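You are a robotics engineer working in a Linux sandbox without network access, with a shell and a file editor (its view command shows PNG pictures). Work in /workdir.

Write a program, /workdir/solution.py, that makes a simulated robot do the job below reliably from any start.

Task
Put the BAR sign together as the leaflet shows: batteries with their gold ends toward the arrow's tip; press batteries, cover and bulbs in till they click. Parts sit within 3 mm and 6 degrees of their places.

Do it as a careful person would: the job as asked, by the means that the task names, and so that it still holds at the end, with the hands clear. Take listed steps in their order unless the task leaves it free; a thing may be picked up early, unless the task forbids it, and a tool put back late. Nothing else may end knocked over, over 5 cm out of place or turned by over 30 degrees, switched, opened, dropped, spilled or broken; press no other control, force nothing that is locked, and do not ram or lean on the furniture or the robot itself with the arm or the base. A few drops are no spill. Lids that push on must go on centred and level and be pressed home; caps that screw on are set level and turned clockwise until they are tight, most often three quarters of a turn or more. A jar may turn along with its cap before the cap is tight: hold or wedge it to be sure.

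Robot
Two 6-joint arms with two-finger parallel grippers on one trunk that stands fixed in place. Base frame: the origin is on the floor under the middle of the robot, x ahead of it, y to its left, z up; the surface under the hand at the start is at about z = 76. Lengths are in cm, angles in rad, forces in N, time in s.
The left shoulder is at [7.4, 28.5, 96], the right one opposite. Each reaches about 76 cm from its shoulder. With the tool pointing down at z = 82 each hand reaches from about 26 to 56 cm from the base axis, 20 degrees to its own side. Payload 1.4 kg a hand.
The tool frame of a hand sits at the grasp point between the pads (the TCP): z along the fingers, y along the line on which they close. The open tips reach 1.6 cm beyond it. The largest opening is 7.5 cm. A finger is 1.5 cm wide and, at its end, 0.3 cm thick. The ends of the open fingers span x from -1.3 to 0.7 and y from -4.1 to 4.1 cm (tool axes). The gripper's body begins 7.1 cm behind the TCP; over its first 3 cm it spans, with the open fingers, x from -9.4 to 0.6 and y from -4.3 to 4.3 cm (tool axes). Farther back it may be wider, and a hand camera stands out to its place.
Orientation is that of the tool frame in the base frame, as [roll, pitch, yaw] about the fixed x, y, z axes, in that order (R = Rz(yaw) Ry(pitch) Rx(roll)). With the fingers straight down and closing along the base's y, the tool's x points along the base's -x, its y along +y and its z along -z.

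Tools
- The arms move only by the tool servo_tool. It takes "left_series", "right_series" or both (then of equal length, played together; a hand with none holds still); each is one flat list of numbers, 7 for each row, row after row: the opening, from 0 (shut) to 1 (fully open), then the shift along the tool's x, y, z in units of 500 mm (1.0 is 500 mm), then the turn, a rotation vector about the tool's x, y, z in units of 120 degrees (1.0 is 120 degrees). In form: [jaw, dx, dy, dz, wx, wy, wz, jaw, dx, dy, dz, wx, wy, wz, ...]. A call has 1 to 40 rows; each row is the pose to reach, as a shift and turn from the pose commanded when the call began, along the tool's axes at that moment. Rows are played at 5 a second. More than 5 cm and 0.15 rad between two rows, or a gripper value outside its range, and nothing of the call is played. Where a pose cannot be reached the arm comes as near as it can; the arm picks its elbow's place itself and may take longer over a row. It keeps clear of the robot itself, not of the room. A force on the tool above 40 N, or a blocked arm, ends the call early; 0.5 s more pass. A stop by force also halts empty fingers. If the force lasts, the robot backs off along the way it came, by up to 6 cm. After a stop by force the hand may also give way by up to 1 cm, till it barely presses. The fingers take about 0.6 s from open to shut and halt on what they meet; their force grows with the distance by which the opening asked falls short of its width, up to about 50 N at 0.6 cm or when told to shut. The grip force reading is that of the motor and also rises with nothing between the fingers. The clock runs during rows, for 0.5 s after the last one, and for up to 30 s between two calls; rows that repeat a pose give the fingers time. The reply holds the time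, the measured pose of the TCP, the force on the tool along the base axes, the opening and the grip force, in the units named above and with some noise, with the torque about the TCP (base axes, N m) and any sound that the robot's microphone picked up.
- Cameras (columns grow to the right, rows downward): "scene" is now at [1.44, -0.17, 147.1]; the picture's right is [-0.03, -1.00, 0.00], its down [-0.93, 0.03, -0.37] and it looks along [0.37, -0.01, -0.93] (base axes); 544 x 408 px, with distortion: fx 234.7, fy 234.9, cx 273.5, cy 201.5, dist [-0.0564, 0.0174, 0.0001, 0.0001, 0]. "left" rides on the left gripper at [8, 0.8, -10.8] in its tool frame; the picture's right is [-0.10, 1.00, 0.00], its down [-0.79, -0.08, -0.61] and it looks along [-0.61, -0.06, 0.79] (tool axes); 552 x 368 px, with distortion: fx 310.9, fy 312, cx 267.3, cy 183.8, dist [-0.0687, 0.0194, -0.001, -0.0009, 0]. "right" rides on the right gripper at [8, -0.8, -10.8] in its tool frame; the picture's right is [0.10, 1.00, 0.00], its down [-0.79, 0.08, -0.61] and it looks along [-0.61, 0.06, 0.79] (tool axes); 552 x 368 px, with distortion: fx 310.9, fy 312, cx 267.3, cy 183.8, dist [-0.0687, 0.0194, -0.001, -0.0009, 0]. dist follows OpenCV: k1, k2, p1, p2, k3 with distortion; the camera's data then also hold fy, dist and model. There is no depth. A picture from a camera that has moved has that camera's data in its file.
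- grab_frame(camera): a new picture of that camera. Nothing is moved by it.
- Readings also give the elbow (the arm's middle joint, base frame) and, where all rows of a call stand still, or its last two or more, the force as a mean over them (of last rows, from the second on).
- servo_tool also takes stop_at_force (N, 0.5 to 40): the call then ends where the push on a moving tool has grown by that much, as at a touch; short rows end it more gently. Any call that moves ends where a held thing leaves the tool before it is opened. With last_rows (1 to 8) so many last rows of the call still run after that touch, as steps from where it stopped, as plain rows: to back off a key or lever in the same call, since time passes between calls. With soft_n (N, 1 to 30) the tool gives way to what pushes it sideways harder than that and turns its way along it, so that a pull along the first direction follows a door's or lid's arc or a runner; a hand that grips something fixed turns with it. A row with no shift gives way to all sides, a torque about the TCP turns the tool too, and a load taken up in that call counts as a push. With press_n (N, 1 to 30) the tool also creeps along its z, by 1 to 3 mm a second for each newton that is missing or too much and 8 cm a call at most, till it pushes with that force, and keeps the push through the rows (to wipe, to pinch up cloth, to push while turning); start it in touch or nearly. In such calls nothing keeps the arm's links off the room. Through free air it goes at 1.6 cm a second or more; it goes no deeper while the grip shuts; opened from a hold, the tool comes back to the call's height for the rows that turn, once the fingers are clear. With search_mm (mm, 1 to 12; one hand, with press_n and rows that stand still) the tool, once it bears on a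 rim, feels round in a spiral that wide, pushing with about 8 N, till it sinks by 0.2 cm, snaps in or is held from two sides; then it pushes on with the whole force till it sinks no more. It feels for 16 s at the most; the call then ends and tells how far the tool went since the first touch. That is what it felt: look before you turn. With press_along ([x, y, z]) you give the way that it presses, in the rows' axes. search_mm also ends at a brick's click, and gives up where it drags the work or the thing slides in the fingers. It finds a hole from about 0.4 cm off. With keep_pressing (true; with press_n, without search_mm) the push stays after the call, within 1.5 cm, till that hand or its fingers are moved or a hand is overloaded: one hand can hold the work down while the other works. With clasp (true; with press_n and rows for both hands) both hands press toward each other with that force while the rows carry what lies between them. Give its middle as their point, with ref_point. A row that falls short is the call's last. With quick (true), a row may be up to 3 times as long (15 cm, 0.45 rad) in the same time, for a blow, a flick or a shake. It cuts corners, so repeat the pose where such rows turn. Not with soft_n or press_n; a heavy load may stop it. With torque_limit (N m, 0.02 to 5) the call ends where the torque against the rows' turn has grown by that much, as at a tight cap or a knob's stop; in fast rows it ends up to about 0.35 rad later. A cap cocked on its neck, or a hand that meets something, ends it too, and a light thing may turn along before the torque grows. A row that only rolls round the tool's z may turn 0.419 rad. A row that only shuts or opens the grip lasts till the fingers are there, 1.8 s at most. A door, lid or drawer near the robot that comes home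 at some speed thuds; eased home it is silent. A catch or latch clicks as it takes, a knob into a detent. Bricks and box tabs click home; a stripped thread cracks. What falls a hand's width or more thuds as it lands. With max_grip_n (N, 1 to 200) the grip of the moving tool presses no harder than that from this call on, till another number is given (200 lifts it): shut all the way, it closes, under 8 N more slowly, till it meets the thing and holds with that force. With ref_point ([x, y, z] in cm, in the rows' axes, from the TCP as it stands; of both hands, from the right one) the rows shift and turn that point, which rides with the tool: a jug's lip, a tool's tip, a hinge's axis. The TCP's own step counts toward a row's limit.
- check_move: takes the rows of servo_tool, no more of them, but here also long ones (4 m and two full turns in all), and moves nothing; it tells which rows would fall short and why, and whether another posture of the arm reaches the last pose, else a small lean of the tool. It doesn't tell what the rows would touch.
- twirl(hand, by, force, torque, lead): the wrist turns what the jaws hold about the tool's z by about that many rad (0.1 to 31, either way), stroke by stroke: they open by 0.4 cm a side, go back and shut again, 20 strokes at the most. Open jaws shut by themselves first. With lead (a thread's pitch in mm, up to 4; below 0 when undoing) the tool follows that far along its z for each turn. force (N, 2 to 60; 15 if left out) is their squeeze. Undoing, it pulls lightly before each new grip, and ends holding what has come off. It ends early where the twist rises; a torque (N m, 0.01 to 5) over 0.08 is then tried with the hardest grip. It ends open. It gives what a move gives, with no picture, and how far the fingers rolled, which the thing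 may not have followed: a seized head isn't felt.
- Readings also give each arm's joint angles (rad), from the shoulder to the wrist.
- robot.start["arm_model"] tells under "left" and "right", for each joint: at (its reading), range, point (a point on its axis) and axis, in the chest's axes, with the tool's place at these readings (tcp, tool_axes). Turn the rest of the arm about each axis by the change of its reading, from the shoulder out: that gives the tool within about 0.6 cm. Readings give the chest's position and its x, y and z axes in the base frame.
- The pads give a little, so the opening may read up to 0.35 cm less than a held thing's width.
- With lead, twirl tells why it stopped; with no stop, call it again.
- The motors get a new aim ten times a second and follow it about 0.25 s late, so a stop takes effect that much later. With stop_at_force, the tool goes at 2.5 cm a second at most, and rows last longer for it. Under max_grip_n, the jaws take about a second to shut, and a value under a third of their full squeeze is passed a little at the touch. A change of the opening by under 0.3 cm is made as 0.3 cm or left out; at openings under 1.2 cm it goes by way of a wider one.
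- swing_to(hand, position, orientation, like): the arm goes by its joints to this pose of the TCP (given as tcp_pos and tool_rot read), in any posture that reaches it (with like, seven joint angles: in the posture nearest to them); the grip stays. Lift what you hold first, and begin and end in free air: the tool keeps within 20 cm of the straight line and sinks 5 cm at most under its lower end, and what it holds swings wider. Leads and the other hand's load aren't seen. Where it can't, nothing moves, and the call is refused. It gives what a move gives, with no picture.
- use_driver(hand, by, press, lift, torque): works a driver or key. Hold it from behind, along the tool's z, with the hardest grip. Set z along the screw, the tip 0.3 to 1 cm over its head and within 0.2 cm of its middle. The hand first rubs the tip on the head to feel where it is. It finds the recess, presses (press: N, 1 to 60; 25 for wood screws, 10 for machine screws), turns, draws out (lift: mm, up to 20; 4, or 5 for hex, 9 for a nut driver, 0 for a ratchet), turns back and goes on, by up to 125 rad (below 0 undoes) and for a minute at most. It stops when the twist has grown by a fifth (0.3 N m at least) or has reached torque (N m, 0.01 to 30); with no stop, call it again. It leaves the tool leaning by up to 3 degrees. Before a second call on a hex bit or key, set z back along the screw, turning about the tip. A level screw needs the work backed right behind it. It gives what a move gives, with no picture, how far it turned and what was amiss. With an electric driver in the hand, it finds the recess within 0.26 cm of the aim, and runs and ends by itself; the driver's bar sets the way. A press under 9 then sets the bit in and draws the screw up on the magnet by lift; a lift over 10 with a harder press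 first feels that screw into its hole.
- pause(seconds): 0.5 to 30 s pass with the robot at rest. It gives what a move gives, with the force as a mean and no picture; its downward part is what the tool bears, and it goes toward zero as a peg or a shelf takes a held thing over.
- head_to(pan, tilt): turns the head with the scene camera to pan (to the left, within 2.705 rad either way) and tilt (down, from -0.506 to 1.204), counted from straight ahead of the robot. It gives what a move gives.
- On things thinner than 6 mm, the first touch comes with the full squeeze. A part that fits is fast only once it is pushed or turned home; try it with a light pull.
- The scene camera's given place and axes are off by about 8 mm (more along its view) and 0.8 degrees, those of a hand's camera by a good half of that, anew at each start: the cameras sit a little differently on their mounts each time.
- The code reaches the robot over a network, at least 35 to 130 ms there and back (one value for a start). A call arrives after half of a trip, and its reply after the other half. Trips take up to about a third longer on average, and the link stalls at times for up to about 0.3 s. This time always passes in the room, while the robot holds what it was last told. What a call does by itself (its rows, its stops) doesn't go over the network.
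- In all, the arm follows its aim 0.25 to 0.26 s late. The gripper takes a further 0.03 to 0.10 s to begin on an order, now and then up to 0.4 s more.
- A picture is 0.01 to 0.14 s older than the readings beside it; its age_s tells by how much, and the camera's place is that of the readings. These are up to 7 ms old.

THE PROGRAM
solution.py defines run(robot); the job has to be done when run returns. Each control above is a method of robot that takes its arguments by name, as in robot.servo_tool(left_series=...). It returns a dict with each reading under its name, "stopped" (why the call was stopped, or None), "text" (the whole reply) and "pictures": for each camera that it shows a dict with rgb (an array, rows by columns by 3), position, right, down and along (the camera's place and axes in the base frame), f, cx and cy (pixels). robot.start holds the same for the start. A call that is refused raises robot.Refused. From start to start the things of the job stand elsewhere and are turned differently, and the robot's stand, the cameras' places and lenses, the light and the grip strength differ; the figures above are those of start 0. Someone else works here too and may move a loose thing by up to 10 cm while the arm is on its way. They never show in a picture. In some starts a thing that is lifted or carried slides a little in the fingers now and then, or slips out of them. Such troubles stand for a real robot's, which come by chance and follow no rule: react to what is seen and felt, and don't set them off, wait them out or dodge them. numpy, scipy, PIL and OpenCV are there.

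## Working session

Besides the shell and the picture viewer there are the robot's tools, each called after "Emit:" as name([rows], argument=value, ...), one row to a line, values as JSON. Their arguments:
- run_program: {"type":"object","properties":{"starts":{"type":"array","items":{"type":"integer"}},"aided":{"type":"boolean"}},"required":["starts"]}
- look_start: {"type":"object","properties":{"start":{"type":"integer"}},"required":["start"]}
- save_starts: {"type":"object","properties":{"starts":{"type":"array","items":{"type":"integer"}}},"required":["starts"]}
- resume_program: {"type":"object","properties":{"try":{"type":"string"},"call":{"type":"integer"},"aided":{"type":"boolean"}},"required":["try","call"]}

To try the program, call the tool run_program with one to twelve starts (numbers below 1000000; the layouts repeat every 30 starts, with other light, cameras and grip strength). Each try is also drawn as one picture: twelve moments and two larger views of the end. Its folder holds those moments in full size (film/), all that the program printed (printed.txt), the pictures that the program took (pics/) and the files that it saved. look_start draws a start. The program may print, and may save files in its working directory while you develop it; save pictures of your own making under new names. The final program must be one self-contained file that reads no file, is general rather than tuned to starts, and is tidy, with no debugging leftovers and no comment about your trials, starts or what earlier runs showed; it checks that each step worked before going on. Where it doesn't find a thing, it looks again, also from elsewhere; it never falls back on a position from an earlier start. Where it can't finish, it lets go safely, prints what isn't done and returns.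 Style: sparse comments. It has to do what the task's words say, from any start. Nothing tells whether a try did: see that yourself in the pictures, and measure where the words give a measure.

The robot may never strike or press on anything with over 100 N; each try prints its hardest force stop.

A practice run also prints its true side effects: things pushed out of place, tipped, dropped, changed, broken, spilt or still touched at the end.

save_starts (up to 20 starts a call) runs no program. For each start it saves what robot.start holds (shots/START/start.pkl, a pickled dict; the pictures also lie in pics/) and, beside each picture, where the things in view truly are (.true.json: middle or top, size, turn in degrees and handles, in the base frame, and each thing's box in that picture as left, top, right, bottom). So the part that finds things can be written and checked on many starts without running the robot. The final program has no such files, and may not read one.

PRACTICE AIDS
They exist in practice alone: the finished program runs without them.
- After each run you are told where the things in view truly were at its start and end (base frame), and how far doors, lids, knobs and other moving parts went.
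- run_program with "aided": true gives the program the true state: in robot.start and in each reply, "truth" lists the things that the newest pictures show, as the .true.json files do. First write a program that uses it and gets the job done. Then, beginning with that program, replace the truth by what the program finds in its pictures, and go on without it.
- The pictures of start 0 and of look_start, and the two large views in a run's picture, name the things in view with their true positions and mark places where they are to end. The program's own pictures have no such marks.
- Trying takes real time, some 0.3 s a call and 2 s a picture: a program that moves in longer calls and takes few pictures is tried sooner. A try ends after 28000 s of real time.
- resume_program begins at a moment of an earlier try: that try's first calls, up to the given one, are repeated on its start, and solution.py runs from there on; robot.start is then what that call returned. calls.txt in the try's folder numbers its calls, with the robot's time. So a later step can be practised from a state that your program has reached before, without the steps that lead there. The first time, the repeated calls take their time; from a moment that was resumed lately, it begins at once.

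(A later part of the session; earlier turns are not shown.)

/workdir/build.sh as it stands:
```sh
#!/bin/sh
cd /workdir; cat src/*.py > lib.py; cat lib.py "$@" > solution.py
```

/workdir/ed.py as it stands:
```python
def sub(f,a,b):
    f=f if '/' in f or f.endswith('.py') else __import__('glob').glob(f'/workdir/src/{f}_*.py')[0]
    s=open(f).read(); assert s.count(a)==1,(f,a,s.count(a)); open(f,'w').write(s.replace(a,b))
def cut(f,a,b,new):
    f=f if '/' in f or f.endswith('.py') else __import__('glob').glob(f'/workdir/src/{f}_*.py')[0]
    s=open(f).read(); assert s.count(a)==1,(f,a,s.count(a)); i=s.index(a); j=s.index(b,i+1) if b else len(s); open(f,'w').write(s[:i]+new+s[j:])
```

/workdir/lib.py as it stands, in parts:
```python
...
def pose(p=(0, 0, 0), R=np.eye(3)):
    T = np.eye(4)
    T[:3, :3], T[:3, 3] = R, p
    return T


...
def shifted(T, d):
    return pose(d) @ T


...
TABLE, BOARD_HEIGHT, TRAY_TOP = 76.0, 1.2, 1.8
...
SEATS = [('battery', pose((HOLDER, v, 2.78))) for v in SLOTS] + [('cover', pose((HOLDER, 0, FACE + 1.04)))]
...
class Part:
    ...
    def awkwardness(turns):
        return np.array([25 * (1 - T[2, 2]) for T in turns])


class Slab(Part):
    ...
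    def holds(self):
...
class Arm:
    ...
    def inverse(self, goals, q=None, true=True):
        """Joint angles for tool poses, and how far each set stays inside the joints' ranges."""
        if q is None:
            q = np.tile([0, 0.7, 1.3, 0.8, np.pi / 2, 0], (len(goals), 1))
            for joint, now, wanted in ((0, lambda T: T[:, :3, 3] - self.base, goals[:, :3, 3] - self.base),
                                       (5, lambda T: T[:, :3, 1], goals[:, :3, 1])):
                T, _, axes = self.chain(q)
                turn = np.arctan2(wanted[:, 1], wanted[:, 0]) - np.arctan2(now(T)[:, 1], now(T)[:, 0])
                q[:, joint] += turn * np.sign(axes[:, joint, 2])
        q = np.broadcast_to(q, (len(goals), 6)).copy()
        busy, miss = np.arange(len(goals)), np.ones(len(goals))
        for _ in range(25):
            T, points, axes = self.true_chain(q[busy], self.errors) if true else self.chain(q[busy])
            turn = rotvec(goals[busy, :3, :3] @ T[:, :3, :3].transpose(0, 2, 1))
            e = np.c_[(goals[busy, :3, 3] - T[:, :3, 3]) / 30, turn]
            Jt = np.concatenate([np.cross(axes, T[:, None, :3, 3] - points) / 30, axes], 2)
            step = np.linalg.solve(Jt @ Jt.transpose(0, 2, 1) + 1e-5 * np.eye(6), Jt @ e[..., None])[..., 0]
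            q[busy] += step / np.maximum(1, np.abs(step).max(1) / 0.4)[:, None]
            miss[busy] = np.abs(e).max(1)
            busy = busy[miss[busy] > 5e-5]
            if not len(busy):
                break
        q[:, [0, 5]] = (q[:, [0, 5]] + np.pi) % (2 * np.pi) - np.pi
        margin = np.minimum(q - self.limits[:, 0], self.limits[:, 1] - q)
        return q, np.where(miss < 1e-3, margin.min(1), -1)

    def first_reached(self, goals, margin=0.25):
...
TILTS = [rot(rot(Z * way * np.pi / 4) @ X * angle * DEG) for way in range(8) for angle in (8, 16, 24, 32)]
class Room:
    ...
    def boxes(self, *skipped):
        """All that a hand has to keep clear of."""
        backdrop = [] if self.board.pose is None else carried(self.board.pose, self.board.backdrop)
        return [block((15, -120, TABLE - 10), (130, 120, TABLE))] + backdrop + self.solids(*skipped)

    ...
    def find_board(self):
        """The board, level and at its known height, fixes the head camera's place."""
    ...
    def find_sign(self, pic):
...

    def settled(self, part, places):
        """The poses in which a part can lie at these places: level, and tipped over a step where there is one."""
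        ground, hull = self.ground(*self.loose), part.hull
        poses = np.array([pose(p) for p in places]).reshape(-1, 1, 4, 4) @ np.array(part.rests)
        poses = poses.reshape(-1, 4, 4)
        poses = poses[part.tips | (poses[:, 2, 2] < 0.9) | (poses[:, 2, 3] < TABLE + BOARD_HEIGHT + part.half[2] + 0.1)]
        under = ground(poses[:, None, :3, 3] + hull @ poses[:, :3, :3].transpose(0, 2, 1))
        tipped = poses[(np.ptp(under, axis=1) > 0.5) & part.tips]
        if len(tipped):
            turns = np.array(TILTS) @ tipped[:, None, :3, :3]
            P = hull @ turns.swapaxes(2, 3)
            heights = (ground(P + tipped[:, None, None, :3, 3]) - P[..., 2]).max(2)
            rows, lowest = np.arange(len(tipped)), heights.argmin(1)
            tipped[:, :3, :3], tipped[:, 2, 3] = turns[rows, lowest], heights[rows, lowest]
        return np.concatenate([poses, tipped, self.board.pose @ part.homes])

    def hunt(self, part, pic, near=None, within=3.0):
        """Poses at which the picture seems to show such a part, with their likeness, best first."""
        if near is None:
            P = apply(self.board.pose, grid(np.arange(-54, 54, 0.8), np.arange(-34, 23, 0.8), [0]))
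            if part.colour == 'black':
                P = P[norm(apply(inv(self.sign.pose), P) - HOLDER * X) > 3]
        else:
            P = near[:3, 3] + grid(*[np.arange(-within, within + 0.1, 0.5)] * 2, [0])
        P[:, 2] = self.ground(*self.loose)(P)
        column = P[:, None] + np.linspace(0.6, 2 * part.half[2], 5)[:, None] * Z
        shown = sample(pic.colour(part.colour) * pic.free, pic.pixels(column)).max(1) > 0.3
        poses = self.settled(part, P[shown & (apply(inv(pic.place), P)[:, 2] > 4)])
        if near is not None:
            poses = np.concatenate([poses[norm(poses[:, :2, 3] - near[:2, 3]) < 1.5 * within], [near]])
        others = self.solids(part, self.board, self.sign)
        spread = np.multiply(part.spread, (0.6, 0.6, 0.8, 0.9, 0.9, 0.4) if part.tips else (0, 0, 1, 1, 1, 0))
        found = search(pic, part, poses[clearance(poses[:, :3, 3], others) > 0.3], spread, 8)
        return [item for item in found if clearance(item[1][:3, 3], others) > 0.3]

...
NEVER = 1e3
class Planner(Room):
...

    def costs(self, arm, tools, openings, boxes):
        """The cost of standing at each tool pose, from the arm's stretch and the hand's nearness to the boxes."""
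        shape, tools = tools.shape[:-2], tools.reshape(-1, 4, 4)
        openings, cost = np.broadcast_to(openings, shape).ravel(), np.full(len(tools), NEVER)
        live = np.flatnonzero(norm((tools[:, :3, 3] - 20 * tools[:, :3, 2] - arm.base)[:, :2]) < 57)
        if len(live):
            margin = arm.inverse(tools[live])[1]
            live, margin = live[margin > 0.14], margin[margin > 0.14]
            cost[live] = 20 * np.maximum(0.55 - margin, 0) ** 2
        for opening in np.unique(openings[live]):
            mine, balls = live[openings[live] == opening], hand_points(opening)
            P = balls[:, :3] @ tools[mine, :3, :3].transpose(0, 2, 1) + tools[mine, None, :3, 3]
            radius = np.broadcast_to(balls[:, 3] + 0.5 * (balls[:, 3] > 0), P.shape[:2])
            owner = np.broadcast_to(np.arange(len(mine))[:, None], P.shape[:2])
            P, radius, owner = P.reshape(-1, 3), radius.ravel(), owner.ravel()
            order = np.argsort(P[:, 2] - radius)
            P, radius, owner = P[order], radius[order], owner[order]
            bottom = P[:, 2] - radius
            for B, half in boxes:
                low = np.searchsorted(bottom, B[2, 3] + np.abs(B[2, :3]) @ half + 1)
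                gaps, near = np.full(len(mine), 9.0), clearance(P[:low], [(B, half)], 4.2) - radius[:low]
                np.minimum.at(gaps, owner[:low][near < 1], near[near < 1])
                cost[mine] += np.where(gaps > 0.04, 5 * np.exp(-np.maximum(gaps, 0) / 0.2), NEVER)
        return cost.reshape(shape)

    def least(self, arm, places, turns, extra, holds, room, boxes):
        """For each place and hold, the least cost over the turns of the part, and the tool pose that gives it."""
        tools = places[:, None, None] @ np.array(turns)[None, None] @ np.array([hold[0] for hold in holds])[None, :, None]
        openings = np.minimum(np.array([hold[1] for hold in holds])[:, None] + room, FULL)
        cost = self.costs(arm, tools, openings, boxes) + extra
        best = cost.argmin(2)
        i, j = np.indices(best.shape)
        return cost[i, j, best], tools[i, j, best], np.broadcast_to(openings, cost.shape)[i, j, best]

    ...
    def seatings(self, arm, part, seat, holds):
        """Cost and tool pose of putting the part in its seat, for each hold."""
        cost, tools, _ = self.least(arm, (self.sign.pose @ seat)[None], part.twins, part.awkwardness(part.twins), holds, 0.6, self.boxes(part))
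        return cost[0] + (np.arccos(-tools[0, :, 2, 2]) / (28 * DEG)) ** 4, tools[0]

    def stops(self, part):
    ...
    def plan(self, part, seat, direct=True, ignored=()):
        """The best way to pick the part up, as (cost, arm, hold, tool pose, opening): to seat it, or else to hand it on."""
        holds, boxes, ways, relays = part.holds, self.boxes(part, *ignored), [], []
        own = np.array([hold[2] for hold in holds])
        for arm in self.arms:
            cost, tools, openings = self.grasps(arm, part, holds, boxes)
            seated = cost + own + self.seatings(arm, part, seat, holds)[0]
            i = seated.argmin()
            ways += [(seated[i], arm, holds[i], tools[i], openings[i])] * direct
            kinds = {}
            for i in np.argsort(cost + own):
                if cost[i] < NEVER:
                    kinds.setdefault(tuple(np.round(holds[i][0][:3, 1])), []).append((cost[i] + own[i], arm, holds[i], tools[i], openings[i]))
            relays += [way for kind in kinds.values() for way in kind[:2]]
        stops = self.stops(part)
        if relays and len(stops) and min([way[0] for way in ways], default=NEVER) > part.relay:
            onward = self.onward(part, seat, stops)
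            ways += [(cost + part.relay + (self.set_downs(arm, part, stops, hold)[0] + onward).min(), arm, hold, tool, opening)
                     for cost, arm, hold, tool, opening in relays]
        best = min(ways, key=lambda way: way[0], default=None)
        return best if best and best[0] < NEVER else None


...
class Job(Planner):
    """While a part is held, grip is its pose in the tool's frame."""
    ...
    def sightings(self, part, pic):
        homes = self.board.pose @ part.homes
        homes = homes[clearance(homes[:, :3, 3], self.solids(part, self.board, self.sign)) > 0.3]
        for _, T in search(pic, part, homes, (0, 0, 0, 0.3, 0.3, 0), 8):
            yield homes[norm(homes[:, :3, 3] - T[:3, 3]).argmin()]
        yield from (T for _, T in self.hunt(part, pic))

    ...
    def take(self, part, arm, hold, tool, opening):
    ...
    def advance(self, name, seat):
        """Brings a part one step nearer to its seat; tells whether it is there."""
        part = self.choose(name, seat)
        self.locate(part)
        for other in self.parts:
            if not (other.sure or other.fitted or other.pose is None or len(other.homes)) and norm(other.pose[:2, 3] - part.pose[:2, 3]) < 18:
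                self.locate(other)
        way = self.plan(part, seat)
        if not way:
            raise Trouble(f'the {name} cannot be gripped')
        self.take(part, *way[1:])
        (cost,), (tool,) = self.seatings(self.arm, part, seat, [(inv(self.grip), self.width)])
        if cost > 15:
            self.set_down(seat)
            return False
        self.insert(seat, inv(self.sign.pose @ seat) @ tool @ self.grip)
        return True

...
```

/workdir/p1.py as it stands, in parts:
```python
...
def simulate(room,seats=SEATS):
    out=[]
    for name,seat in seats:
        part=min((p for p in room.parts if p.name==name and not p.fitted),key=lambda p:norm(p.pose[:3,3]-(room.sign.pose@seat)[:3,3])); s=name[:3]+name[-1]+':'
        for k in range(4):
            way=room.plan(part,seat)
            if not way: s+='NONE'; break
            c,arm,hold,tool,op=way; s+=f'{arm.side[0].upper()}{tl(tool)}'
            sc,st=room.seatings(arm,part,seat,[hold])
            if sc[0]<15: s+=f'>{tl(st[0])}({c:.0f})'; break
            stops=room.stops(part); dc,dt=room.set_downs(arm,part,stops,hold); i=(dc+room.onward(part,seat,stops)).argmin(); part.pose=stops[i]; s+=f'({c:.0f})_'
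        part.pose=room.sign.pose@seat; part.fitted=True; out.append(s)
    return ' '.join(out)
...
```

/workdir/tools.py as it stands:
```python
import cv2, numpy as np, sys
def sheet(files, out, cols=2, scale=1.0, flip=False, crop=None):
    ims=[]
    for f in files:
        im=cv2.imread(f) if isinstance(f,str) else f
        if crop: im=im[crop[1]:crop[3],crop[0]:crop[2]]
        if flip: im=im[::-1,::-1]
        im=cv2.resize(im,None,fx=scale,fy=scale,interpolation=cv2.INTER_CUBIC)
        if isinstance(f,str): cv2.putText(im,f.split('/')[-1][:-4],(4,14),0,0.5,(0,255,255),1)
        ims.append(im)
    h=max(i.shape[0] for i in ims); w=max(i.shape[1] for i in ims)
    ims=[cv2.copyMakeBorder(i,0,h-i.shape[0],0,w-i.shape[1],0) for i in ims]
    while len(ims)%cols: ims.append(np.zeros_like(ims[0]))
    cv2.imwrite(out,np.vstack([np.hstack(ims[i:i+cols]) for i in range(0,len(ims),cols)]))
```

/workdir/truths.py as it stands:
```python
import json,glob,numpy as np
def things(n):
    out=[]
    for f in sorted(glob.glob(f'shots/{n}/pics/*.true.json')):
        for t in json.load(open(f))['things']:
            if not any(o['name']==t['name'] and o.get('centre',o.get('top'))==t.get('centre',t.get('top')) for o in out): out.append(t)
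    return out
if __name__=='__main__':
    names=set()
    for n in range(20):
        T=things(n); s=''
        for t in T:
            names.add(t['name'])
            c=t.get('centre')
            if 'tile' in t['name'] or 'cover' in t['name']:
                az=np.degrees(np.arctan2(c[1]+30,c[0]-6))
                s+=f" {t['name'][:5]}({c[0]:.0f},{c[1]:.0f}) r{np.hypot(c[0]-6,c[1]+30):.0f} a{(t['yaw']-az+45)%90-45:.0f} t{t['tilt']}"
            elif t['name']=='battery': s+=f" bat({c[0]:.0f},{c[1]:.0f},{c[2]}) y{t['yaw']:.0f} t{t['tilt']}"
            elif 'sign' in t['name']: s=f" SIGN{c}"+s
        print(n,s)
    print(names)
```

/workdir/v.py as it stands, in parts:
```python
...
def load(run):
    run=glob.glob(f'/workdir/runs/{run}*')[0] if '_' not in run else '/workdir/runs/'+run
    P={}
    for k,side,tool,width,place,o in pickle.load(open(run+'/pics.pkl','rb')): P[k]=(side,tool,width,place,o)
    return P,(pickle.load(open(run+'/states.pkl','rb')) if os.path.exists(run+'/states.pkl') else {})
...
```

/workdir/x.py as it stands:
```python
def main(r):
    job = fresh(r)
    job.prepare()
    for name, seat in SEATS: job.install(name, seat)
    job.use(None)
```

```bash
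cd /workdir && ls runs/018_start9; cat runs/018_start9/printed.txt runs/018_start9/calls.txt| tail -20; cat runs/018_start9/out.txt | tail; echo; sed -n '/ADVANCE white/,$p' runs/018_start0/out.txt | cut -c1-200 | head -50; echo; tail -n +18 runs/018_start3/out.txt | cut -c1-200 | head -50
```

```text
calls.txt
film
film.png
out.txt
pics
printed.txt
solution.py
1 0.1 s grab_frame
2 0.3 s grab_frame
3 1.6 s head_to
4 6.6 s servo_tool
5 8.2 s servo_tool
6 8.3 s grab_frame

213 ADVANCE white bulb [0. 5.] t 396 real 454
216  spot white bulb 52/1.00 [ 50.07 -34.71  80.77] y-85 t1 T[49.7, -33.5, 79.9] y-90 t0
216  plan white bulb (np.float64(8.1), 'right', 'tilt', '1', 'open', np.float64(4.1))
218  spot white bulb 50/1.00 [ 50.11 -34.75  80.78] y-99 t0 T[49.7, -33.5, 79.9] y-90 t0
220  spot white bulb 50/1.00 [ 50.11 -34.79  80.77] y-88 t1 T[49.7, -33.5, 79.9] y-90 t0
225   held 29/0.71 d[ 0.23 -0.01  0.16] [ 0.2 -1.  -0. ] w2.38 at [ 0.01 -0.01  0.72]
225  set down
227   held 34/0.83 d[ 0.02  0.   -0.07] [0.2 0.1 0. ] w2.38 at [ 0.03 -0.01  0.65]
232  spot white bulb 54/1.00 [34.37  0.77 78.79] y55 t1 T[34.4, 2.1, 78.0] y-30 t0
232 ADVANCE white bulb [0. 5.] t 439 real 495
232  plan white bulb (np.float64(1.0), 'left', 'tilt', '21', 'open', np.float64(4.1))
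235  spot white bulb 64/0.94 [34.42  0.76 78.82] y-6 t1 T[34.4, 2.1, 78.0] y-30 t0
240   held 41/0.84 d[ 0.1  -0.02 -0.23] [ 0.1 -1.  -0.1] w2.38 at [-0.15 -0.02  0.36]
240  set down
242   held 44/0.90 d[-0.01 -0.    0.01] [-0. -0.  0.] w2.38 at [-0.16 -0.02  0.37]
247  spot white bulb 64/0.94 [34.41  8.81 78.81] y1 t1 T[34.6, 10.2, 78.0] y-30 t0
247 ADVANCE white bulb [0. 5.] t 466 real 519
247  plan white bulb (np.float64(1.0), 'left', 'tilt', '21', 'open', np.float64(4.1))
249  spot white bulb 64/0.94 [34.52  8.88 78.82] y-6 t1 T[34.6, 10.2, 78.0] y-30 t0
253   held 44/0.88 d[ 0.02 -0.02 -0.18] [ 0.2 -0.6 -0.1] w2.38 at [-0.12 -0.02  0.48]
Trying again: a pose is out of reach.
253  set down
255   held 45/0.90 d[ 0.03 -0.   -0.05] [-0.1 -0.3  0.1] w2.38 at [-0.09 -0.02  0.43]
260  spot white bulb 64/0.94 [34.41  8.82 78.81] y-4 t1 T[34.6, 10.2, 78.0] y-30 t0
260 ADVANCE white bulb [0. 5.] t 480 real 534
260  plan white bulb (np.float64(1.0), 'left', 'tilt', '21', 'open', np.float64(4.1))
262  spot white bulb 63/0.93 [34.47  8.83 78.82] y-1 t1 T[34.6, 10.2, 78.0] y-30 t0
266   held 44/0.90 d[ 0.01 -0.02 -0.21] [ 0.2 -1.4 -0.2] w2.35 at [-0.32 -0.02  0.43]
266  set down
268   held 44/0.90 d[ 0.03  0.   -0.05] [ 0.1 -0.2 -0. ] w2.35 at [-0.29 -0.02  0.37]
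273  spot white bulb 65/0.96 [34.33  8.93 78.91] y-4 t1 T[34.5, 10.2, 78.0] y-30 t0
273 ADVANCE white bulb [0. 5.] t 494 real 549
273  plan white bulb (np.float64(1.0), 'left', 'tilt', '21', 'open', np.float64(4.1))
275  spot white bulb 63/0.93 [34.34  8.86 78.9 ] y-1 t2 T[34.5, 10.2, 78.0] y-30 t0
279   held 45/0.92 d[ 0.02 -0.02 -0.08] [ 0.2 -0.9 -0.2] w2.35 at [-0.31 -0.02  0.49]
Trying again: a pose is out of reach.
279  set down
281   held 44/0.90 d[ 0.03  0.   -0.05] [-0.  -0.2  0. ] w2.35 at [-0.28 -0.02  0.44]
286  spot white bulb 66/0.97 [34.41  8.86 78.81] y-6 t1 T[34.6, 10.3, 78.0] y-30 t0
286 ADVANCE white bulb [0. 5.] t 508 real 564
286  plan white bulb (np.float64(1.0), 'left', 'tilt', '21', 'open', np.float64(4.1))
288  spot white bulb 63/0.93 [34.42  8.93 78.81] y-6 t1 T[34.6, 10.3, 78.0] y-30 t0
292   held 44/0.92 d[ 0.02 -0.02 -0.17] [-0.1 -1.1  0.1] w2.35 at [-0.2  -0.02  0.39]
292  set down
294   held 46/0.96 d[ 0.03 -0.   -0.04] [ 0.1 -0.2 -0.1] w2.35 at [-0.17 -0.02  0.34]
299  spot white bulb 65/0.96 [34.35  8.9  78.85] y-5 t1 T[34.6, 10.3, 78.0] y-29 t0
299 ADVANCE white bulb [0. 5.] t 523 real 579
299  plan white bulb (np.float64(1.0), 'left', 'tilt', '21', 'open', np.float64(4.1))
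301  spot white bulb 63/0.93 [34.4   8.96 78.84] y-2 t1 T[34.6, 10.3, 78.0] y-29 t0
305   held 42/0.88 d[-0.02 -0.02 -0.16] [ 0.7 -1.5 -0.6] w2.35 at [-0.34 -0.02  0.44]

30 ADVANCE battery [-13.27   1.49] t 64 real 60
33  spot battery 63/0.93 [42.09 32.39 76.72] y-143 t0 T[40.1, 32.9, 76.7] y-143 t0
35  spot battery 59/0.87 [44.38 18.81 76.63] y115 t1 T[42.3, 19.4, 76.7] y114 t0
35  plan battery (np.float64(6.3), 'left', 'tilt', '10', 'open', np.float64(3.0300000000000002))
37  spot battery 59/0.87 [42.22 32.4  76.57] y-143 t1 T[40.1, 32.9, 76.7] y-143 t0
41   held 24/0.89 d[ 0.03  0.   -0.1 ] [-0.  -0.3 -0. ] w1.28 at [0.24 0.   1.38]
Trying again: a pose is out of reach.
41  set down
44   held 25/0.93 d[-0.04 -0.02  0.06] [-0.  -0.2 -0. ] w1.28 at [ 0.2  -0.02  1.44]
49  spot battery 65/0.96 [31.39 14.74 76.63] y68 t3 T[29.5, 15.6, 76.7] y67 t0
49 ADVANCE battery [-13.27   1.49] t 100 real 94
49  plan battery (np.float64(6.6), 'left', 'tilt', '9', 'open', np.float64(3.0300000000000002))
51  spot battery 60/0.88 [44.31 18.66 76.58] y114 t1 T[42.3, 19.4, 76.7] y114 t0
55   held 27/1.00 d[-0.01 -0.01 -0.08] [-0.  -0.7 -0.1] w1.28 at [ 0.2  -0.01  1.33]
Trying again: a pose is out of reach.
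55  set down
57   held 27/1.00 d[ 0.01 -0.01 -0.01] [0.  0.5 0.5] w1.28 at [ 0.21 -0.02  1.32]
62  spot battery 62/0.91 [41.42 14.62 76.65] y90 t1 T[39.5, 15.5, 76.7] y90 t0
62 ADVANCE battery [-13.27   1.49] t 117 real 111
62  plan battery (np.float64(6.5), 'left', 'tilt', '10', 'open', np.float64(3.0300000000000002))
64  spot battery 64/0.94 [41.48 14.68 76.56] y90 t1 T[39.5, 15.5, 76.7] y90 t0
68   held 27/1.00 d[-0.03 -0.01 -0.18] [-0.  -0.6 -0.1] w1.3 at [ 0.21 -0.01  1.25]
71   obs [ 0.25 -0.86  3.61] [ 0.4  0.5 -0.2] sign 132/0.97 held 24/0.89 d[ 0.01 -0.01 -0.  ] [ 0.  -0.3  0.2] w1.3 T[61.6, 33.0, 83.7] y-91 t8
Trying again: a pose is out of reach.
71  set down
74   held 26/0.96 d[-0.02  0.01  0.02] [0.  0.1 0. ] w1.3 at [ 0.2  -0.01  1.27]
79  spot battery 63/0.93 [41.2  14.87 76.63] y90 t1 T[39.3, 15.7, 76.7] y90 t0
79 ADVANCE battery [-13.27   1.49] t 156 real 157
79  plan battery (np.float64(7.3), 'left', 'tilt', '10', 'open', np.float64(3.0300000000000002))
81  spot battery 64/0.94 [41.25 14.85 76.6 ] y90 t1 T[39.3, 15.7, 76.7] y90 t0
86   held 27/1.00 d[ 0.01 -0.01 -0.05] [0.  0.3 0. ] w1.28 at [ 0.2  -0.01  1.26]
Trying again: a pose is out of reach.
86  set down
88   held 25/0.93 d[-0.02 -0.    0.02] [ 0.  -0.2  0.3] w1.28 at [ 0.19 -0.01  1.28]
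93  spot battery 63/0.93 [41.4  14.81 76.57] y90 t0 T[39.4, 15.6, 76.7] y90 t0
93 ADVANCE battery [-13.27   1.49] t 172 real 174
93  plan battery (np.float64(7.6), 'left', 'tilt', '10', 'open', np.float64(3.0300000000000002))
95  spot battery 63/0.93 [41.44 14.83 76.59] y90 t0 T[39.4, 15.6, 76.7] y90 t0
99   held 27/1.00 d[ 0.03 -0.01 -0.13] [-0.  -0.8 -0. ] w1.28 at [ 0.15 -0.01  1.31]
Trying again: a pose is out of reach.
99  set down
101   held 27/1.00 d[-0.01 -0.01  0.01] [ 0.  -0.1  0.3] w1.28 at [ 0.14 -0.01  1.32]
106  spot battery 64/0.94 [41.46 14.78 76.59] y90 t0 T[39.5, 15.6, 76.7] y90 t0
106 ADVANCE battery [-13.27   1.49] t 186 real 190
106  plan battery (np.float64(7.5), 'left', 'tilt', '10', 'open', np.float64(3.0300000000000002))
108  spot battery 63/0.93 [41.45 14.77 76.59] y90 t2 T[39.5, 15.6, 76.7] y90 t0
112   held 26/1.00 d[-0.02 -0.01 -0.11] [-0.  -0.3 -0. ] w1.28 at [ 0.12 -0.01  1.33]
Trying again: a pose is out of reach.
112  set down
114   held 26/1.00 d[-0.01 -0.    0.02] [ 0.  -0.1  0.2] w1.28 at [ 0.11 -0.01  1.35]
```

```bash
cd /workdir && free -m; cat /sys/fs/cgroup/memory.max 2>/dev/null; cat > t8.py <<'E'
from v import *
import types, json, resource
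d=json.load(open('runs/018_start9/pics/006_scene.json')); d['rgb']=cv2.imread('runs/018_start9/pics/006_scene.png')[...,::-1]
print(d.keys())
o={'pictures':{'scene':d}}
st=pickle.load(open('shots/0/start.pkl','rb'))
j=Job(types.SimpleNamespace(start=st,head_to=lambda **k:None,grab_frame=lambda **k:o)); j.use=lambda a:None
def mem(s): print(s,resource.getrusage(0).ru_maxrss//1024,round(time.time()-t,1))
t=time.time(); mem('start'); pic=j.find_board(); mem('board'); j.find_sign(pic); mem('sign')
for part in j.parts[::-1]:
    part.pose=next(j.sightings(part,pic),None); mem(part.name)
for p in j.parts[:6]:
    seat=[s for n,s in SEATS if n==p.name][0]; j.plan(p,seat); mem('plan '+p.name)
E
./build.sh; python3 t8.py; ls -la runs/018_start0/*.pkl
```

```text
               total        used        free      shared  buff/cache   available
Mem:            3984         324        3395          13         485        3660
Swap:              0           0           0
-rw-r--r-- 1 agent agent   576712 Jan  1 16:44 runs/018_start0/log.pkl
-rw-r--r-- 1 agent agent 70513784 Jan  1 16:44 runs/018_start0/pics.pkl
-rw-r--r-- 1 agent agent  1740151 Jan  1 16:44 runs/018_start0/states.pklTraceback (most recent call last):
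  File "/workdir/t8.py", line 3, in <module>
    d=json.load(open('runs/018_start9/pics/006_scene.json')); d['rgb']=cv2.imread('runs/018_start9/pics/006_scene.png')[...,::-1]
                ~~~~^^^^^^^^^^^^^^^^^^^^^^^^^^^^^^^^^^^^^^^
FileNotFoundError: [Errno 2] No such file or directory: 'runs/018_start9/pics/006_scene.json'
```

```bash
cd /workdir; ls runs/018_start9/pics; cat > t8.py <<'E'
from v import *
import types, json, resource
P,S=load(sys.argv[1]); o=P[min(k for k in P if P[k][0]=='scene')][4]; del P,S
st=pickle.load(open('shots/0/start.pkl','rb'))
j=Job(types.SimpleNamespace(start=st,head_to=lambda **k:None,grab_frame=lambda **k:o)); j.use=lambda a:None
def mem(s): print(s,resource.getrusage(0).ru_maxrss//1024,round(time.time()-t,1),end=' | ')
t=time.time(); mem('start'); pic=j.find_board(); mem('board'); j.find_sign(pic); mem('sign')
for part in j.parts[::-1]:
    part.pose=next(j.sightings(part,pic),None); mem(part.name)
for p in j.parts[:7]:
    seat=[s for n,s in SEATS if n==p.name][0]; j.plan(p,seat); mem('plan '+p.name)
E
./build.sh; python3 t8.py 017_start2
```

```text
000_left.json
000_left.png
000_right.json
000_right.png
000_scene.json
000_scene.png
001_left.json
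001_left.png
002_right.json
002_right.png
007_scene.json
007_scene.png
start 103 0.0 | board 122 0.6 | sign 123 1.1 | yellow bulb 123 1.2 | yellow bulb 123 1.2 | yellow bulb 123 1.3 | yellow bulb 123 1.3 | yellow bulb 123 1.3 | white bulb 123 1.3 | white bulb 123 1.3 | white bulb 123 1.4 | tile R 178 1.6 | tile A 294 2.0 | tile B 867 3.4 | cover 1728 6.2 | battery 1728 6.3 | battery 1728 6.4 | plan battery 1728 6.8 | plan battery 1728 7.3 | plan cover 1728 7.7 | plan tile B 1728 8.7 | plan tile A 1728 9.5 | plan tile R 1728 10.5 | plan white bulb 1728 10.7 | 
```

```bash
cd /workdir && python3 - <<'E'
from ed import *
cut('f',"    def settled","    def hunt",'''    def settled(self, part, places):
        """The poses in which a part can lie at these places: level, and tipped over a step where there is one."""
        ground, hull = self.ground(*self.loose), part.hull
        poses = np.array([pose(p) for p in places]).reshape(-1, 1, 4, 4) @ np.array(part.rests)
        poses = poses.reshape(-1, 4, 4)
        poses = poses[part.tips | (poses[:, 2, 2] < 0.9) | (poses[:, 2, 3] < TABLE + BOARD_HEIGHT + part.half[2] + 0.1)]
        found = [poses, self.board.pose @ part.homes]
        for some in np.array_split(poses, len(poses) // 500 + 1) if part.tips else []:
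            tipped = some[np.ptp(ground(some[:, None, :3, 3] + hull @ some[:, :3, :3].transpose(0, 2, 1)), axis=1) > 0.5]
            turns = np.array(TILTS) @ tipped[:, None, :3, :3]
            P = hull @ turns.swapaxes(2, 3)
            heights = (ground(P + tipped[:, None, None, :3, 3]) - P[..., 2]).max(2)
            rows, lowest = np.arange(len(tipped)), heights.argmin(1)
            tipped[:, :3, :3], tipped[:, 2, 3] = turns[rows, lowest], heights[rows, lowest]
            found.append(tipped)
        return np.concatenate(found)

''')
sub('e','''        margin = np.minimum(q - self.limits[:, 0], self.limits[:, 1] - q)
''','''        margin = np.minimum(q - self.limits[:, 0], self.limits[:, 1] - q)
        margin[:, 2] *= 0.6 * np.abs(margin[:, 2])  # a nearly straight elbow leaves little reach to spare
''')
sub('g','''    def costs(self, arm, tools, openings, boxes):''','''    def costs(self, arm, tools, openings, boxes, spare=0.14):''')
sub('g','''            margin = arm.inverse(tools[live])[1]
            live, margin = live[margin > 0.14], margin[margin > 0.14]
''','''            margin = arm.inverse(shifted(tools[live], 3 * Z))[1]
            live, margin = live[margin > spare], margin[margin > spare]
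''')
sub('g',"    def costs(self, arm, tools, openings, boxes, spare=0.14):","    def costs(self, arm, tools, openings, boxes):")
sub('g','''        if len(live):
''','''        if len(live):
            spare = 0.04 if len(arm.load) else 0.12
''')
E
./build.sh; python3 t8.py 017_start2; echo; sed -i '/^SEATS=/d' p1.py; (python3 p1.py 14 0 1 2 3 & python3 p1.py 14 7 9 11 12; wait)
```

```text
start 103 0.0 | board 122 0.8 | sign 123 1.3 | yellow bulb 123 1.4 | yellow bulb 123 1.5 | yellow bulb 123 1.5 | yellow bulb 123 1.6 | yellow bulb 123 1.6 | white bulb 123 1.6 | white bulb 123 1.6 | white bulb 123 1.7 | tile R 155 1.9 | tile A 163 2.3 | tile B 182 3.6 | cover 187 5.3 | battery 187 5.4 | battery 187 5.5 | plan battery 187 5.9 | plan battery 187 6.4 | plan cover 187 6.8 | plan tile B 187 8.1 | plan tile A 187 9.0 | plan tile R 187 10.0 | plan white bulb 187 10.3 | 
0 baty:L14>6(5) baty:L10>10(5) covr:R35(9)_L15>15(2) tilB:R15(8)_L15>15(3) tilA:R15(10)_L20>20(4) tilR:R30(11)_L20>20(5) whib:R0(9)_L30>30(2) whib:R35>35(5) whib:R0(7)_L10>10(0) yelb:R45>45(12) yelb:L40>40(8) yelb:R30>30(4) yelb:R25>25(3) yelb:R0(7)_L10>10(0) 11
7 baty:L20>25(12) baty:L0>9(6) covr:NONE tilB:NONE tilA:R50(13)_L30>30(6) tilR:R25(15)_L35>35(8) whib:R15(14)_L40>40(7) whib:R40>40(7) whib:R0(9)_L25>25(1) yelb:R50>50(16) yelb:R0(12)_L35>35(5) yelb:R35>35(5) yelb:R30>30(3) yelb:R15(8)_L20>20(1) 13
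9 baty:L0>15(10) baty:L0>9(6) covr:NONE tilB:R30(10)_L30>30(4) tilA:NONE tilR:R30(15)_L35>35(8) whib:R15(14)_L40>40(7) whib:R40>40(7) whib:R0(9)_L25>25(1) yelb:R50>50(16) yelb:R0(12)_L35>35(5) yelb:R35>35(5) yelb:R30>30(3) yelb:R15(8)_L20>20(1) 11
1 baty:L12>18(9) baty:L10>13(6) covr:NONE tilB:R30(10)_L25>25(3) tilA:R50(19)_L25>25(5) tilR:R30(12)_L30>30(5) whib:R10(12)_L35>35(4) whib:R0(10)_L30>30(3) whib:R0(8)_L15>15(0) yelb:L50>50(15) yelb:L40>40(7) yelb:R45>45(10) yelb:R0(8)_L20>20(1) yelb:R10(8)_L15>15(0) 13
2 baty:L10>12(6) baty:L10>10(5) covr:R45(10)_L15>15(2) tilB:R15(8)_L15>15(3) tilA:R35(10)_L20>20(4) tilR:R25(11)_L20>20(5) whib:R0(9)_L30>30(2) whib:R35>35(5) whib:R0(7)_L10>10(0) yelb:R45>45(12) yelb:L40>40(8) yelb:R30>30(4) yelb:R25>25(3) yelb:R0(7)_L10>10(0) 11
11 baty:L10>18(10) baty:L10>13(6) covr:R35(16)_L25>25(3) tilB:R25(9)_L25>25(3) tilA:NONE tilR:R30(13)_L30>30(6) whib:R10(12)_L35>35(4) whib:R0(10)_L30>30(3) whib:R0(8)_L15>15(0) yelb:L50>50(15) yelb:L40>40(7) yelb:R45>45(10) yelb:R0(8)_L20>20(1) yelb:R10(8)_L15>15(0) 14
3 baty:L10>18(10) baty:L10>13(6) covr:R56(10)_L25>25(3) tilB:R30(10)_L25>25(3) tilA:NONE tilR:NONE whib:R10(12)_L35>35(4) whib:R0(10)_L30>30(3) whib:R0(8)_L15>15(0) yelb:L50>50(15) yelb:L40>40(7) yelb:R45>45(10) yelb:R0(8)_L20>20(1) yelb:R10(8)_L15>15(0) 10
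12 baty:L13>18(10) baty:L10>13(6) covr:R50(12)_L25>25(3) tilB:R30(10)_L25>25(3) tilA:R50(16)_L25>25(5) tilR:R35(13)_L30>30(6) whib:R10(12)_L35>35(4) whib:R0(10)_L30>30(3) whib:R0(8)_L15>15(1) yelb:L50>50(15) yelb:L40>40(7) yelb:R45>45(10) yelb:R0(8)_L20>20(1) yelb:R10(8)_L15>15(0) 15
```

```bash
cd /workdir && python3 - <<'E'
from ed import *
sub('g','''            spare = 0.04 if len(arm.load) else 0.12
''','')
sub('g',"    def costs(self, arm, tools, openings, boxes):","    def costs(self, arm, tools, openings, boxes, spare):")
sub('g',"    def least(self, arm, places, turns, extra, holds, room, boxes):","    def least(self, arm, places, turns, extra, holds, room, boxes, spare=0.03):")
sub('g',"self.costs(arm, tools, openings, boxes) + extra","self.costs(arm, tools, openings, boxes, spare) + extra")
sub('g','''        cost, tools, _ = self.least(arm, (self.sign.pose @ seat)[None], part.twins, part.awkwardness(part.twins), holds, 0.6, self.boxes(part))
''','''        cost, tools, _ = self.least(arm, (self.sign.pose @ seat)[None], part.twins, part.awkwardness(part.twins), holds, 0.6,
                                    self.boxes(part), 0.03 if len(arm.load) else 0.14)
''')
cut('h',"        if cost > 15:","            self.set_down",'''        if cost > (40 if way[0] == way[-1] else part.relay):
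''')
sub('h',"self.take(part, *way[1:])","self.take(part, *way[1:5])")
sub('h',"(40 if way[0] == way[-1] else part.relay)","(NEVER / 2 if way[5] else part.relay)")
sub('g',"ways += [(seated[i], arm, holds[i], tools[i], openings[i])] * direct","ways += [(seated[i], arm, holds[i], tools[i], openings[i], True)] * direct")
sub('g',".min(), arm, hold, tool, opening)\n",".min(), arm, hold, tool, opening, False)\n")
sub('p1.py',"c,arm,hold,tool,op=way;","c,arm,hold,tool,op,direct=way;")
sub('p1.py',"if sc[0]<15:","if direct:")
E
./build.sh dev.py x.py
```

```text
(no output)
```

Emit:
run_program(starts=[0,2,12], aided=true)

```text
start 0: the program ran to its end; ended at 976 s after 571 calls; force stops 0; side effects: none; picture: runs/019_start0/film.png
truly, at the start (base frame, cm): cream letter tile middle [55.3, -35.4, 78.2], turned -96.0 degrees; yellow letter tile middle [55.9, -28.0, 78.2], turned 111.0 degrees; teal letter tile middle [62.1, -19.5, 78.2], turned -81.0 degrees; yellow globe bulb middle [43.9, -21.5, 79.9], turned -90.0 degrees; yellow globe bulb middle [49.7, -21.5, 79.9], turned -90.0 degrees; white globe bulb middle [43.9, -33.5, 79.9], turned -90.0 degrees; white globe bulb middle [49.7, -33.5, 79.9], turned -90.0 degrees; yellow globe bulb middle [49.7, -27.5, 79.9], turned -90.0 degrees; yellow globe bulb middle [49.7, -39.5, 79.9], turned -90.0 degrees; white globe bulb middle [43.9, -39.5, 79.9], turned -90.0 degrees; yellow globe bulb middle [43.9, -27.5, 79.9], turned -90.0 degrees; battery middle [34.9, 18.8, 76.7], turned 135.0 degrees; battery middle [38.9, 25.5, 77.4], turned -179.0 degrees; battery cover middle [66.0, -41.2, 78.2], turned 9.0 degrees; blunt pencil middle [42.5, -65.1, 76.4], turned -91.0 degrees; blunt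 pencil middle [44.7, -65.1, 76.4], turned -90.0 degrees
truly, at the end (base frame, cm): cream letter tile middle [56.0, 20.8, 80.0], turned -90.0 degrees; yellow letter tile middle [56.0, 15.4, 80.0], turned -90.0 degrees; teal letter tile middle [56.0, 10.0, 80.0], turned -90.0 degrees; yellow globe bulb middle [61.0, 23.6, 81.2], turned -164.0 degrees; yellow globe bulb middle [62.0, 5.5, 81.2], turned -132.0 degrees; white globe bulb middle [56.0, 4.9, 81.2], turned 2.0 degrees; white globe bulb middle [61.0, 15.1, 81.2], turned -59.0 degrees; yellow globe bulb middle [56.0, 0.1, 81.2], turned -42.0 degrees; yellow globe bulb middle [51.0, 23.6, 81.2], turned -27.0 degrees; white globe bulb middle [51.0, 15.1, 81.2], turned -59.0 degrees; yellow globe bulb middle [50.0, 5.5, 81.2], turned -119.0 degrees; battery cover middle [56.0, 28.4, 80.1], turned -90.0 degrees; teal t-shirt middle [29.1, 68.9, 79.1], its own corners (two of the hem, then the upper outer ends) [[25.9, 67.8, 76.9], [28.5, 67.1, 76.1], [34.9, 60.3, 76.1], [26.4, 78.9, 76.2]], the middle of its top edge [33.5, 70.6, 76.2], 21% lying open; blunt pencil middle [42.5, -65.1, 76.4], turned -91.0 degrees; folded booklet middle [51.0, 58.0, 76.1], turned 5.0 degrees; blunt pencil middle [44.7, -65.1, 76.4], turned -90.0 degrees
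truly, parts that move: coin tube rack slides from 0 (shut) to 40 (open) mm: -0 at the start, -0 to -0 on the way, -0 at the end; coin sorter crank turns from 0 (shut) to 360 (open) degrees: -0 at the start, -0 to -0 on the way, -0 at the end

start 2: the program ran to its end; ended at 918 s after 519 calls; force stops 0; side effects: none; picture: runs/019_start2/film.png
truly, at the start (base frame, cm): cream letter tile middle [56.7, -32.0, 78.2], turned -90.0 degrees; yellow letter tile middle [62.4, -23.8, 78.2], turned 58.0 degrees; teal letter tile middle [57.9, -41.6, 78.2], turned -141.0 degrees; yellow globe bulb middle [43.9, -21.5, 79.9], turned -90.0 degrees; yellow globe bulb middle [49.7, -21.5, 79.9], turned -90.0 degrees; white globe bulb middle [43.9, -33.5, 79.9], turned -90.0 degrees; white globe bulb middle [49.7, -33.5, 79.9], turned -90.0 degrees; yellow globe bulb middle [49.7, -27.5, 79.9], turned -90.0 degrees; yellow globe bulb middle [49.7, -39.5, 79.9], turned -90.0 degrees; white globe bulb middle [43.9, -39.5, 79.9], turned -90.0 degrees; yellow globe bulb middle [43.9, -27.5, 79.9], turned -90.0 degrees; battery middle [43.7, 17.0, 77.9], turned -90.0 degrees; battery middle [35.5, 22.1, 76.7], turned 91.0 degrees; battery cover middle [69.8, -40.9, 78.2], turned -80.0 degrees; green project board middle [55.5, -5.5, 77.5], turned -90.0 degrees; arrow sign middle [56.0, 14.9, 78.8], turned -90.0 degrees
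truly, at the end (base frame, cm): cream letter tile middle [55.9, 20.9, 80.0], turned -90.0 degrees; yellow letter tile middle [55.9, 15.5, 80.0], turned -90.0 degrees; teal letter tile middle [56.0, 10.1, 80.0], turned -90.0 degrees; yellow globe bulb middle [60.9, 23.6, 81.2], turned -32.0 degrees; yellow globe bulb middle [61.9, 5.5, 81.2], turned -45.0 degrees; white globe bulb middle [55.9, 4.9, 81.2], turned 13.0 degrees; white globe bulb middle [60.9, 15.1, 81.2], turned -1.0 degrees; yellow globe bulb middle [55.9, 0.1, 81.2], turned -122.0 degrees; yellow globe bulb middle [50.9, 23.6, 81.2], turned -15.0 degrees; white globe bulb middle [50.9, 15.1, 81.2], turned -43.0 degrees; yellow globe bulb middle [44.1, -1.3, 78.3], turned -28.0 degrees; battery cover middle [55.9, 28.4, 80.1], turned 90.0 degrees; teal t-shirt middle [29.1, 68.9, 79.1], its own corners (two of the hem, then the upper outer ends) [[25.9, 67.8, 76.9], [28.5, 67.1, 76.1], [34.9, 60.3, 76.1], [26.4, 78.9, 76.2]], the middle of its top edge [33.5, 70.6, 76.2], 21% lying open; blunt pencil middle [42.5, -65.1, 76.4], turned -91.0 degrees; blunt pencil middle [44.7, -65.1, 76.4], turned -90.0 degrees; folded booklet middle [51.0, 58.0, 76.1], turned 5.0 degrees
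truly, parts that move: coin tube rack slides from 0 (shut) to 40 (open) mm: -0 at the start, -0 to -0 on the way, -0 at the end; coin sorter crank turns from 0 (shut) to 360 (open) degrees: -0 at the start, -0 to -0 on the way, -0 at the end

start 12: the program ran to its end; ended at 576 s after 318 calls; force stops 0; side effects: none; picture: runs/019_start12/film.png
truly, at the start (base frame, cm): cream letter tile middle [61.4, -16.0, 78.2], turned -128.0 degrees; yellow letter tile middle [71.8, -15.3, 78.2], turned 160.0 degrees; teal letter tile middle [64.8, -38.9, 78.2], turned 3.0 degrees; yellow globe bulb middle [48.9, -16.5, 79.9], turned -90.0 degrees; yellow globe bulb middle [54.7, -16.5, 79.9], turned -90.0 degrees; white globe bulb middle [48.9, -28.5, 79.9], turned -90.0 degrees; white globe bulb middle [54.7, -28.5, 79.9], turned -90.0 degrees; yellow globe bulb middle [54.7, -22.5, 79.9], turned -90.0 degrees; yellow globe bulb middle [54.7, -34.5, 79.9], turned -90.0 degrees; white globe bulb middle [48.9, -34.5, 79.9], turned -90.0 degrees; yellow globe bulb middle [48.9, -22.5, 79.9], turned -90.0 degrees; battery middle [46.3, 20.7, 77.9], turned 68.0 degrees; battery middle [41.0, 34.9, 76.7], turned -175.0 degrees; battery cover middle [73.7, -35.5, 78.2], turned -102.0 degrees; blunt pencil middle [47.5, -60.1, 76.4], turned -91.0 degrees; blunt pencil middle [49.7, -60.1, 76.4], turned -90.0 degrees
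truly, at the end (base frame, cm): cream letter tile middle [61.0, 25.8, 80.0], turned -90.0 degrees; yellow letter tile middle [61.0, 20.5, 80.0], turned -90.0 degrees; teal letter tile middle [61.0, 15.1, 80.0], turned -90.0 degrees; yellow globe bulb middle [48.9, -16.5, 79.9], turned -90.0 degrees; yellow globe bulb middle [54.7, -16.5, 79.9], turned -90.0 degrees; white globe bulb middle [29.5, 3.2, 78.0], turned -60.0 degrees; white globe bulb middle [66.0, 20.1, 81.2], turned -77.0 degrees; yellow globe bulb middle [54.7, -22.5, 79.9], turned -90.0 degrees; yellow globe bulb middle [54.7, -34.5, 79.9], turned -90.0 degrees; white globe bulb middle [48.9, -34.5, 79.9], turned -90.0 degrees; yellow globe bulb middle [48.9, -22.5, 79.9], turned -90.0 degrees; battery cover middle [61.0, 33.4, 80.1], turned 90.0 degrees; green project board middle [60.5, -0.5, 77.5], turned -90.0 degrees; arrow sign middle [61.0, 19.8, 78.8], turned -90.0 degrees; blunt pencil middle [47.5, -60.1, 76.4], turned -91.0 degrees; blunt pencil middle [49.7, -60.1, 76.4], turned -90.0 degrees
truly, parts that move: coin tube rack slides from 0 (shut) to 40 (open) mm: -0 at the start, -0 to -0 on the way, -0 at the end; coin sorter crank turns from 0 (shut) to 360 (open) degrees: -0 at the start, -0 to -0 on the way, -0 at the end
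EXC                         ~~~~~~~~~~~^^^^^^^^^^^^
  File "solution.py", line 1510, in install
    raise Trouble(f'the {name} is not in its place')
<run_path>.Trouble: the white bulb is not in its place
```

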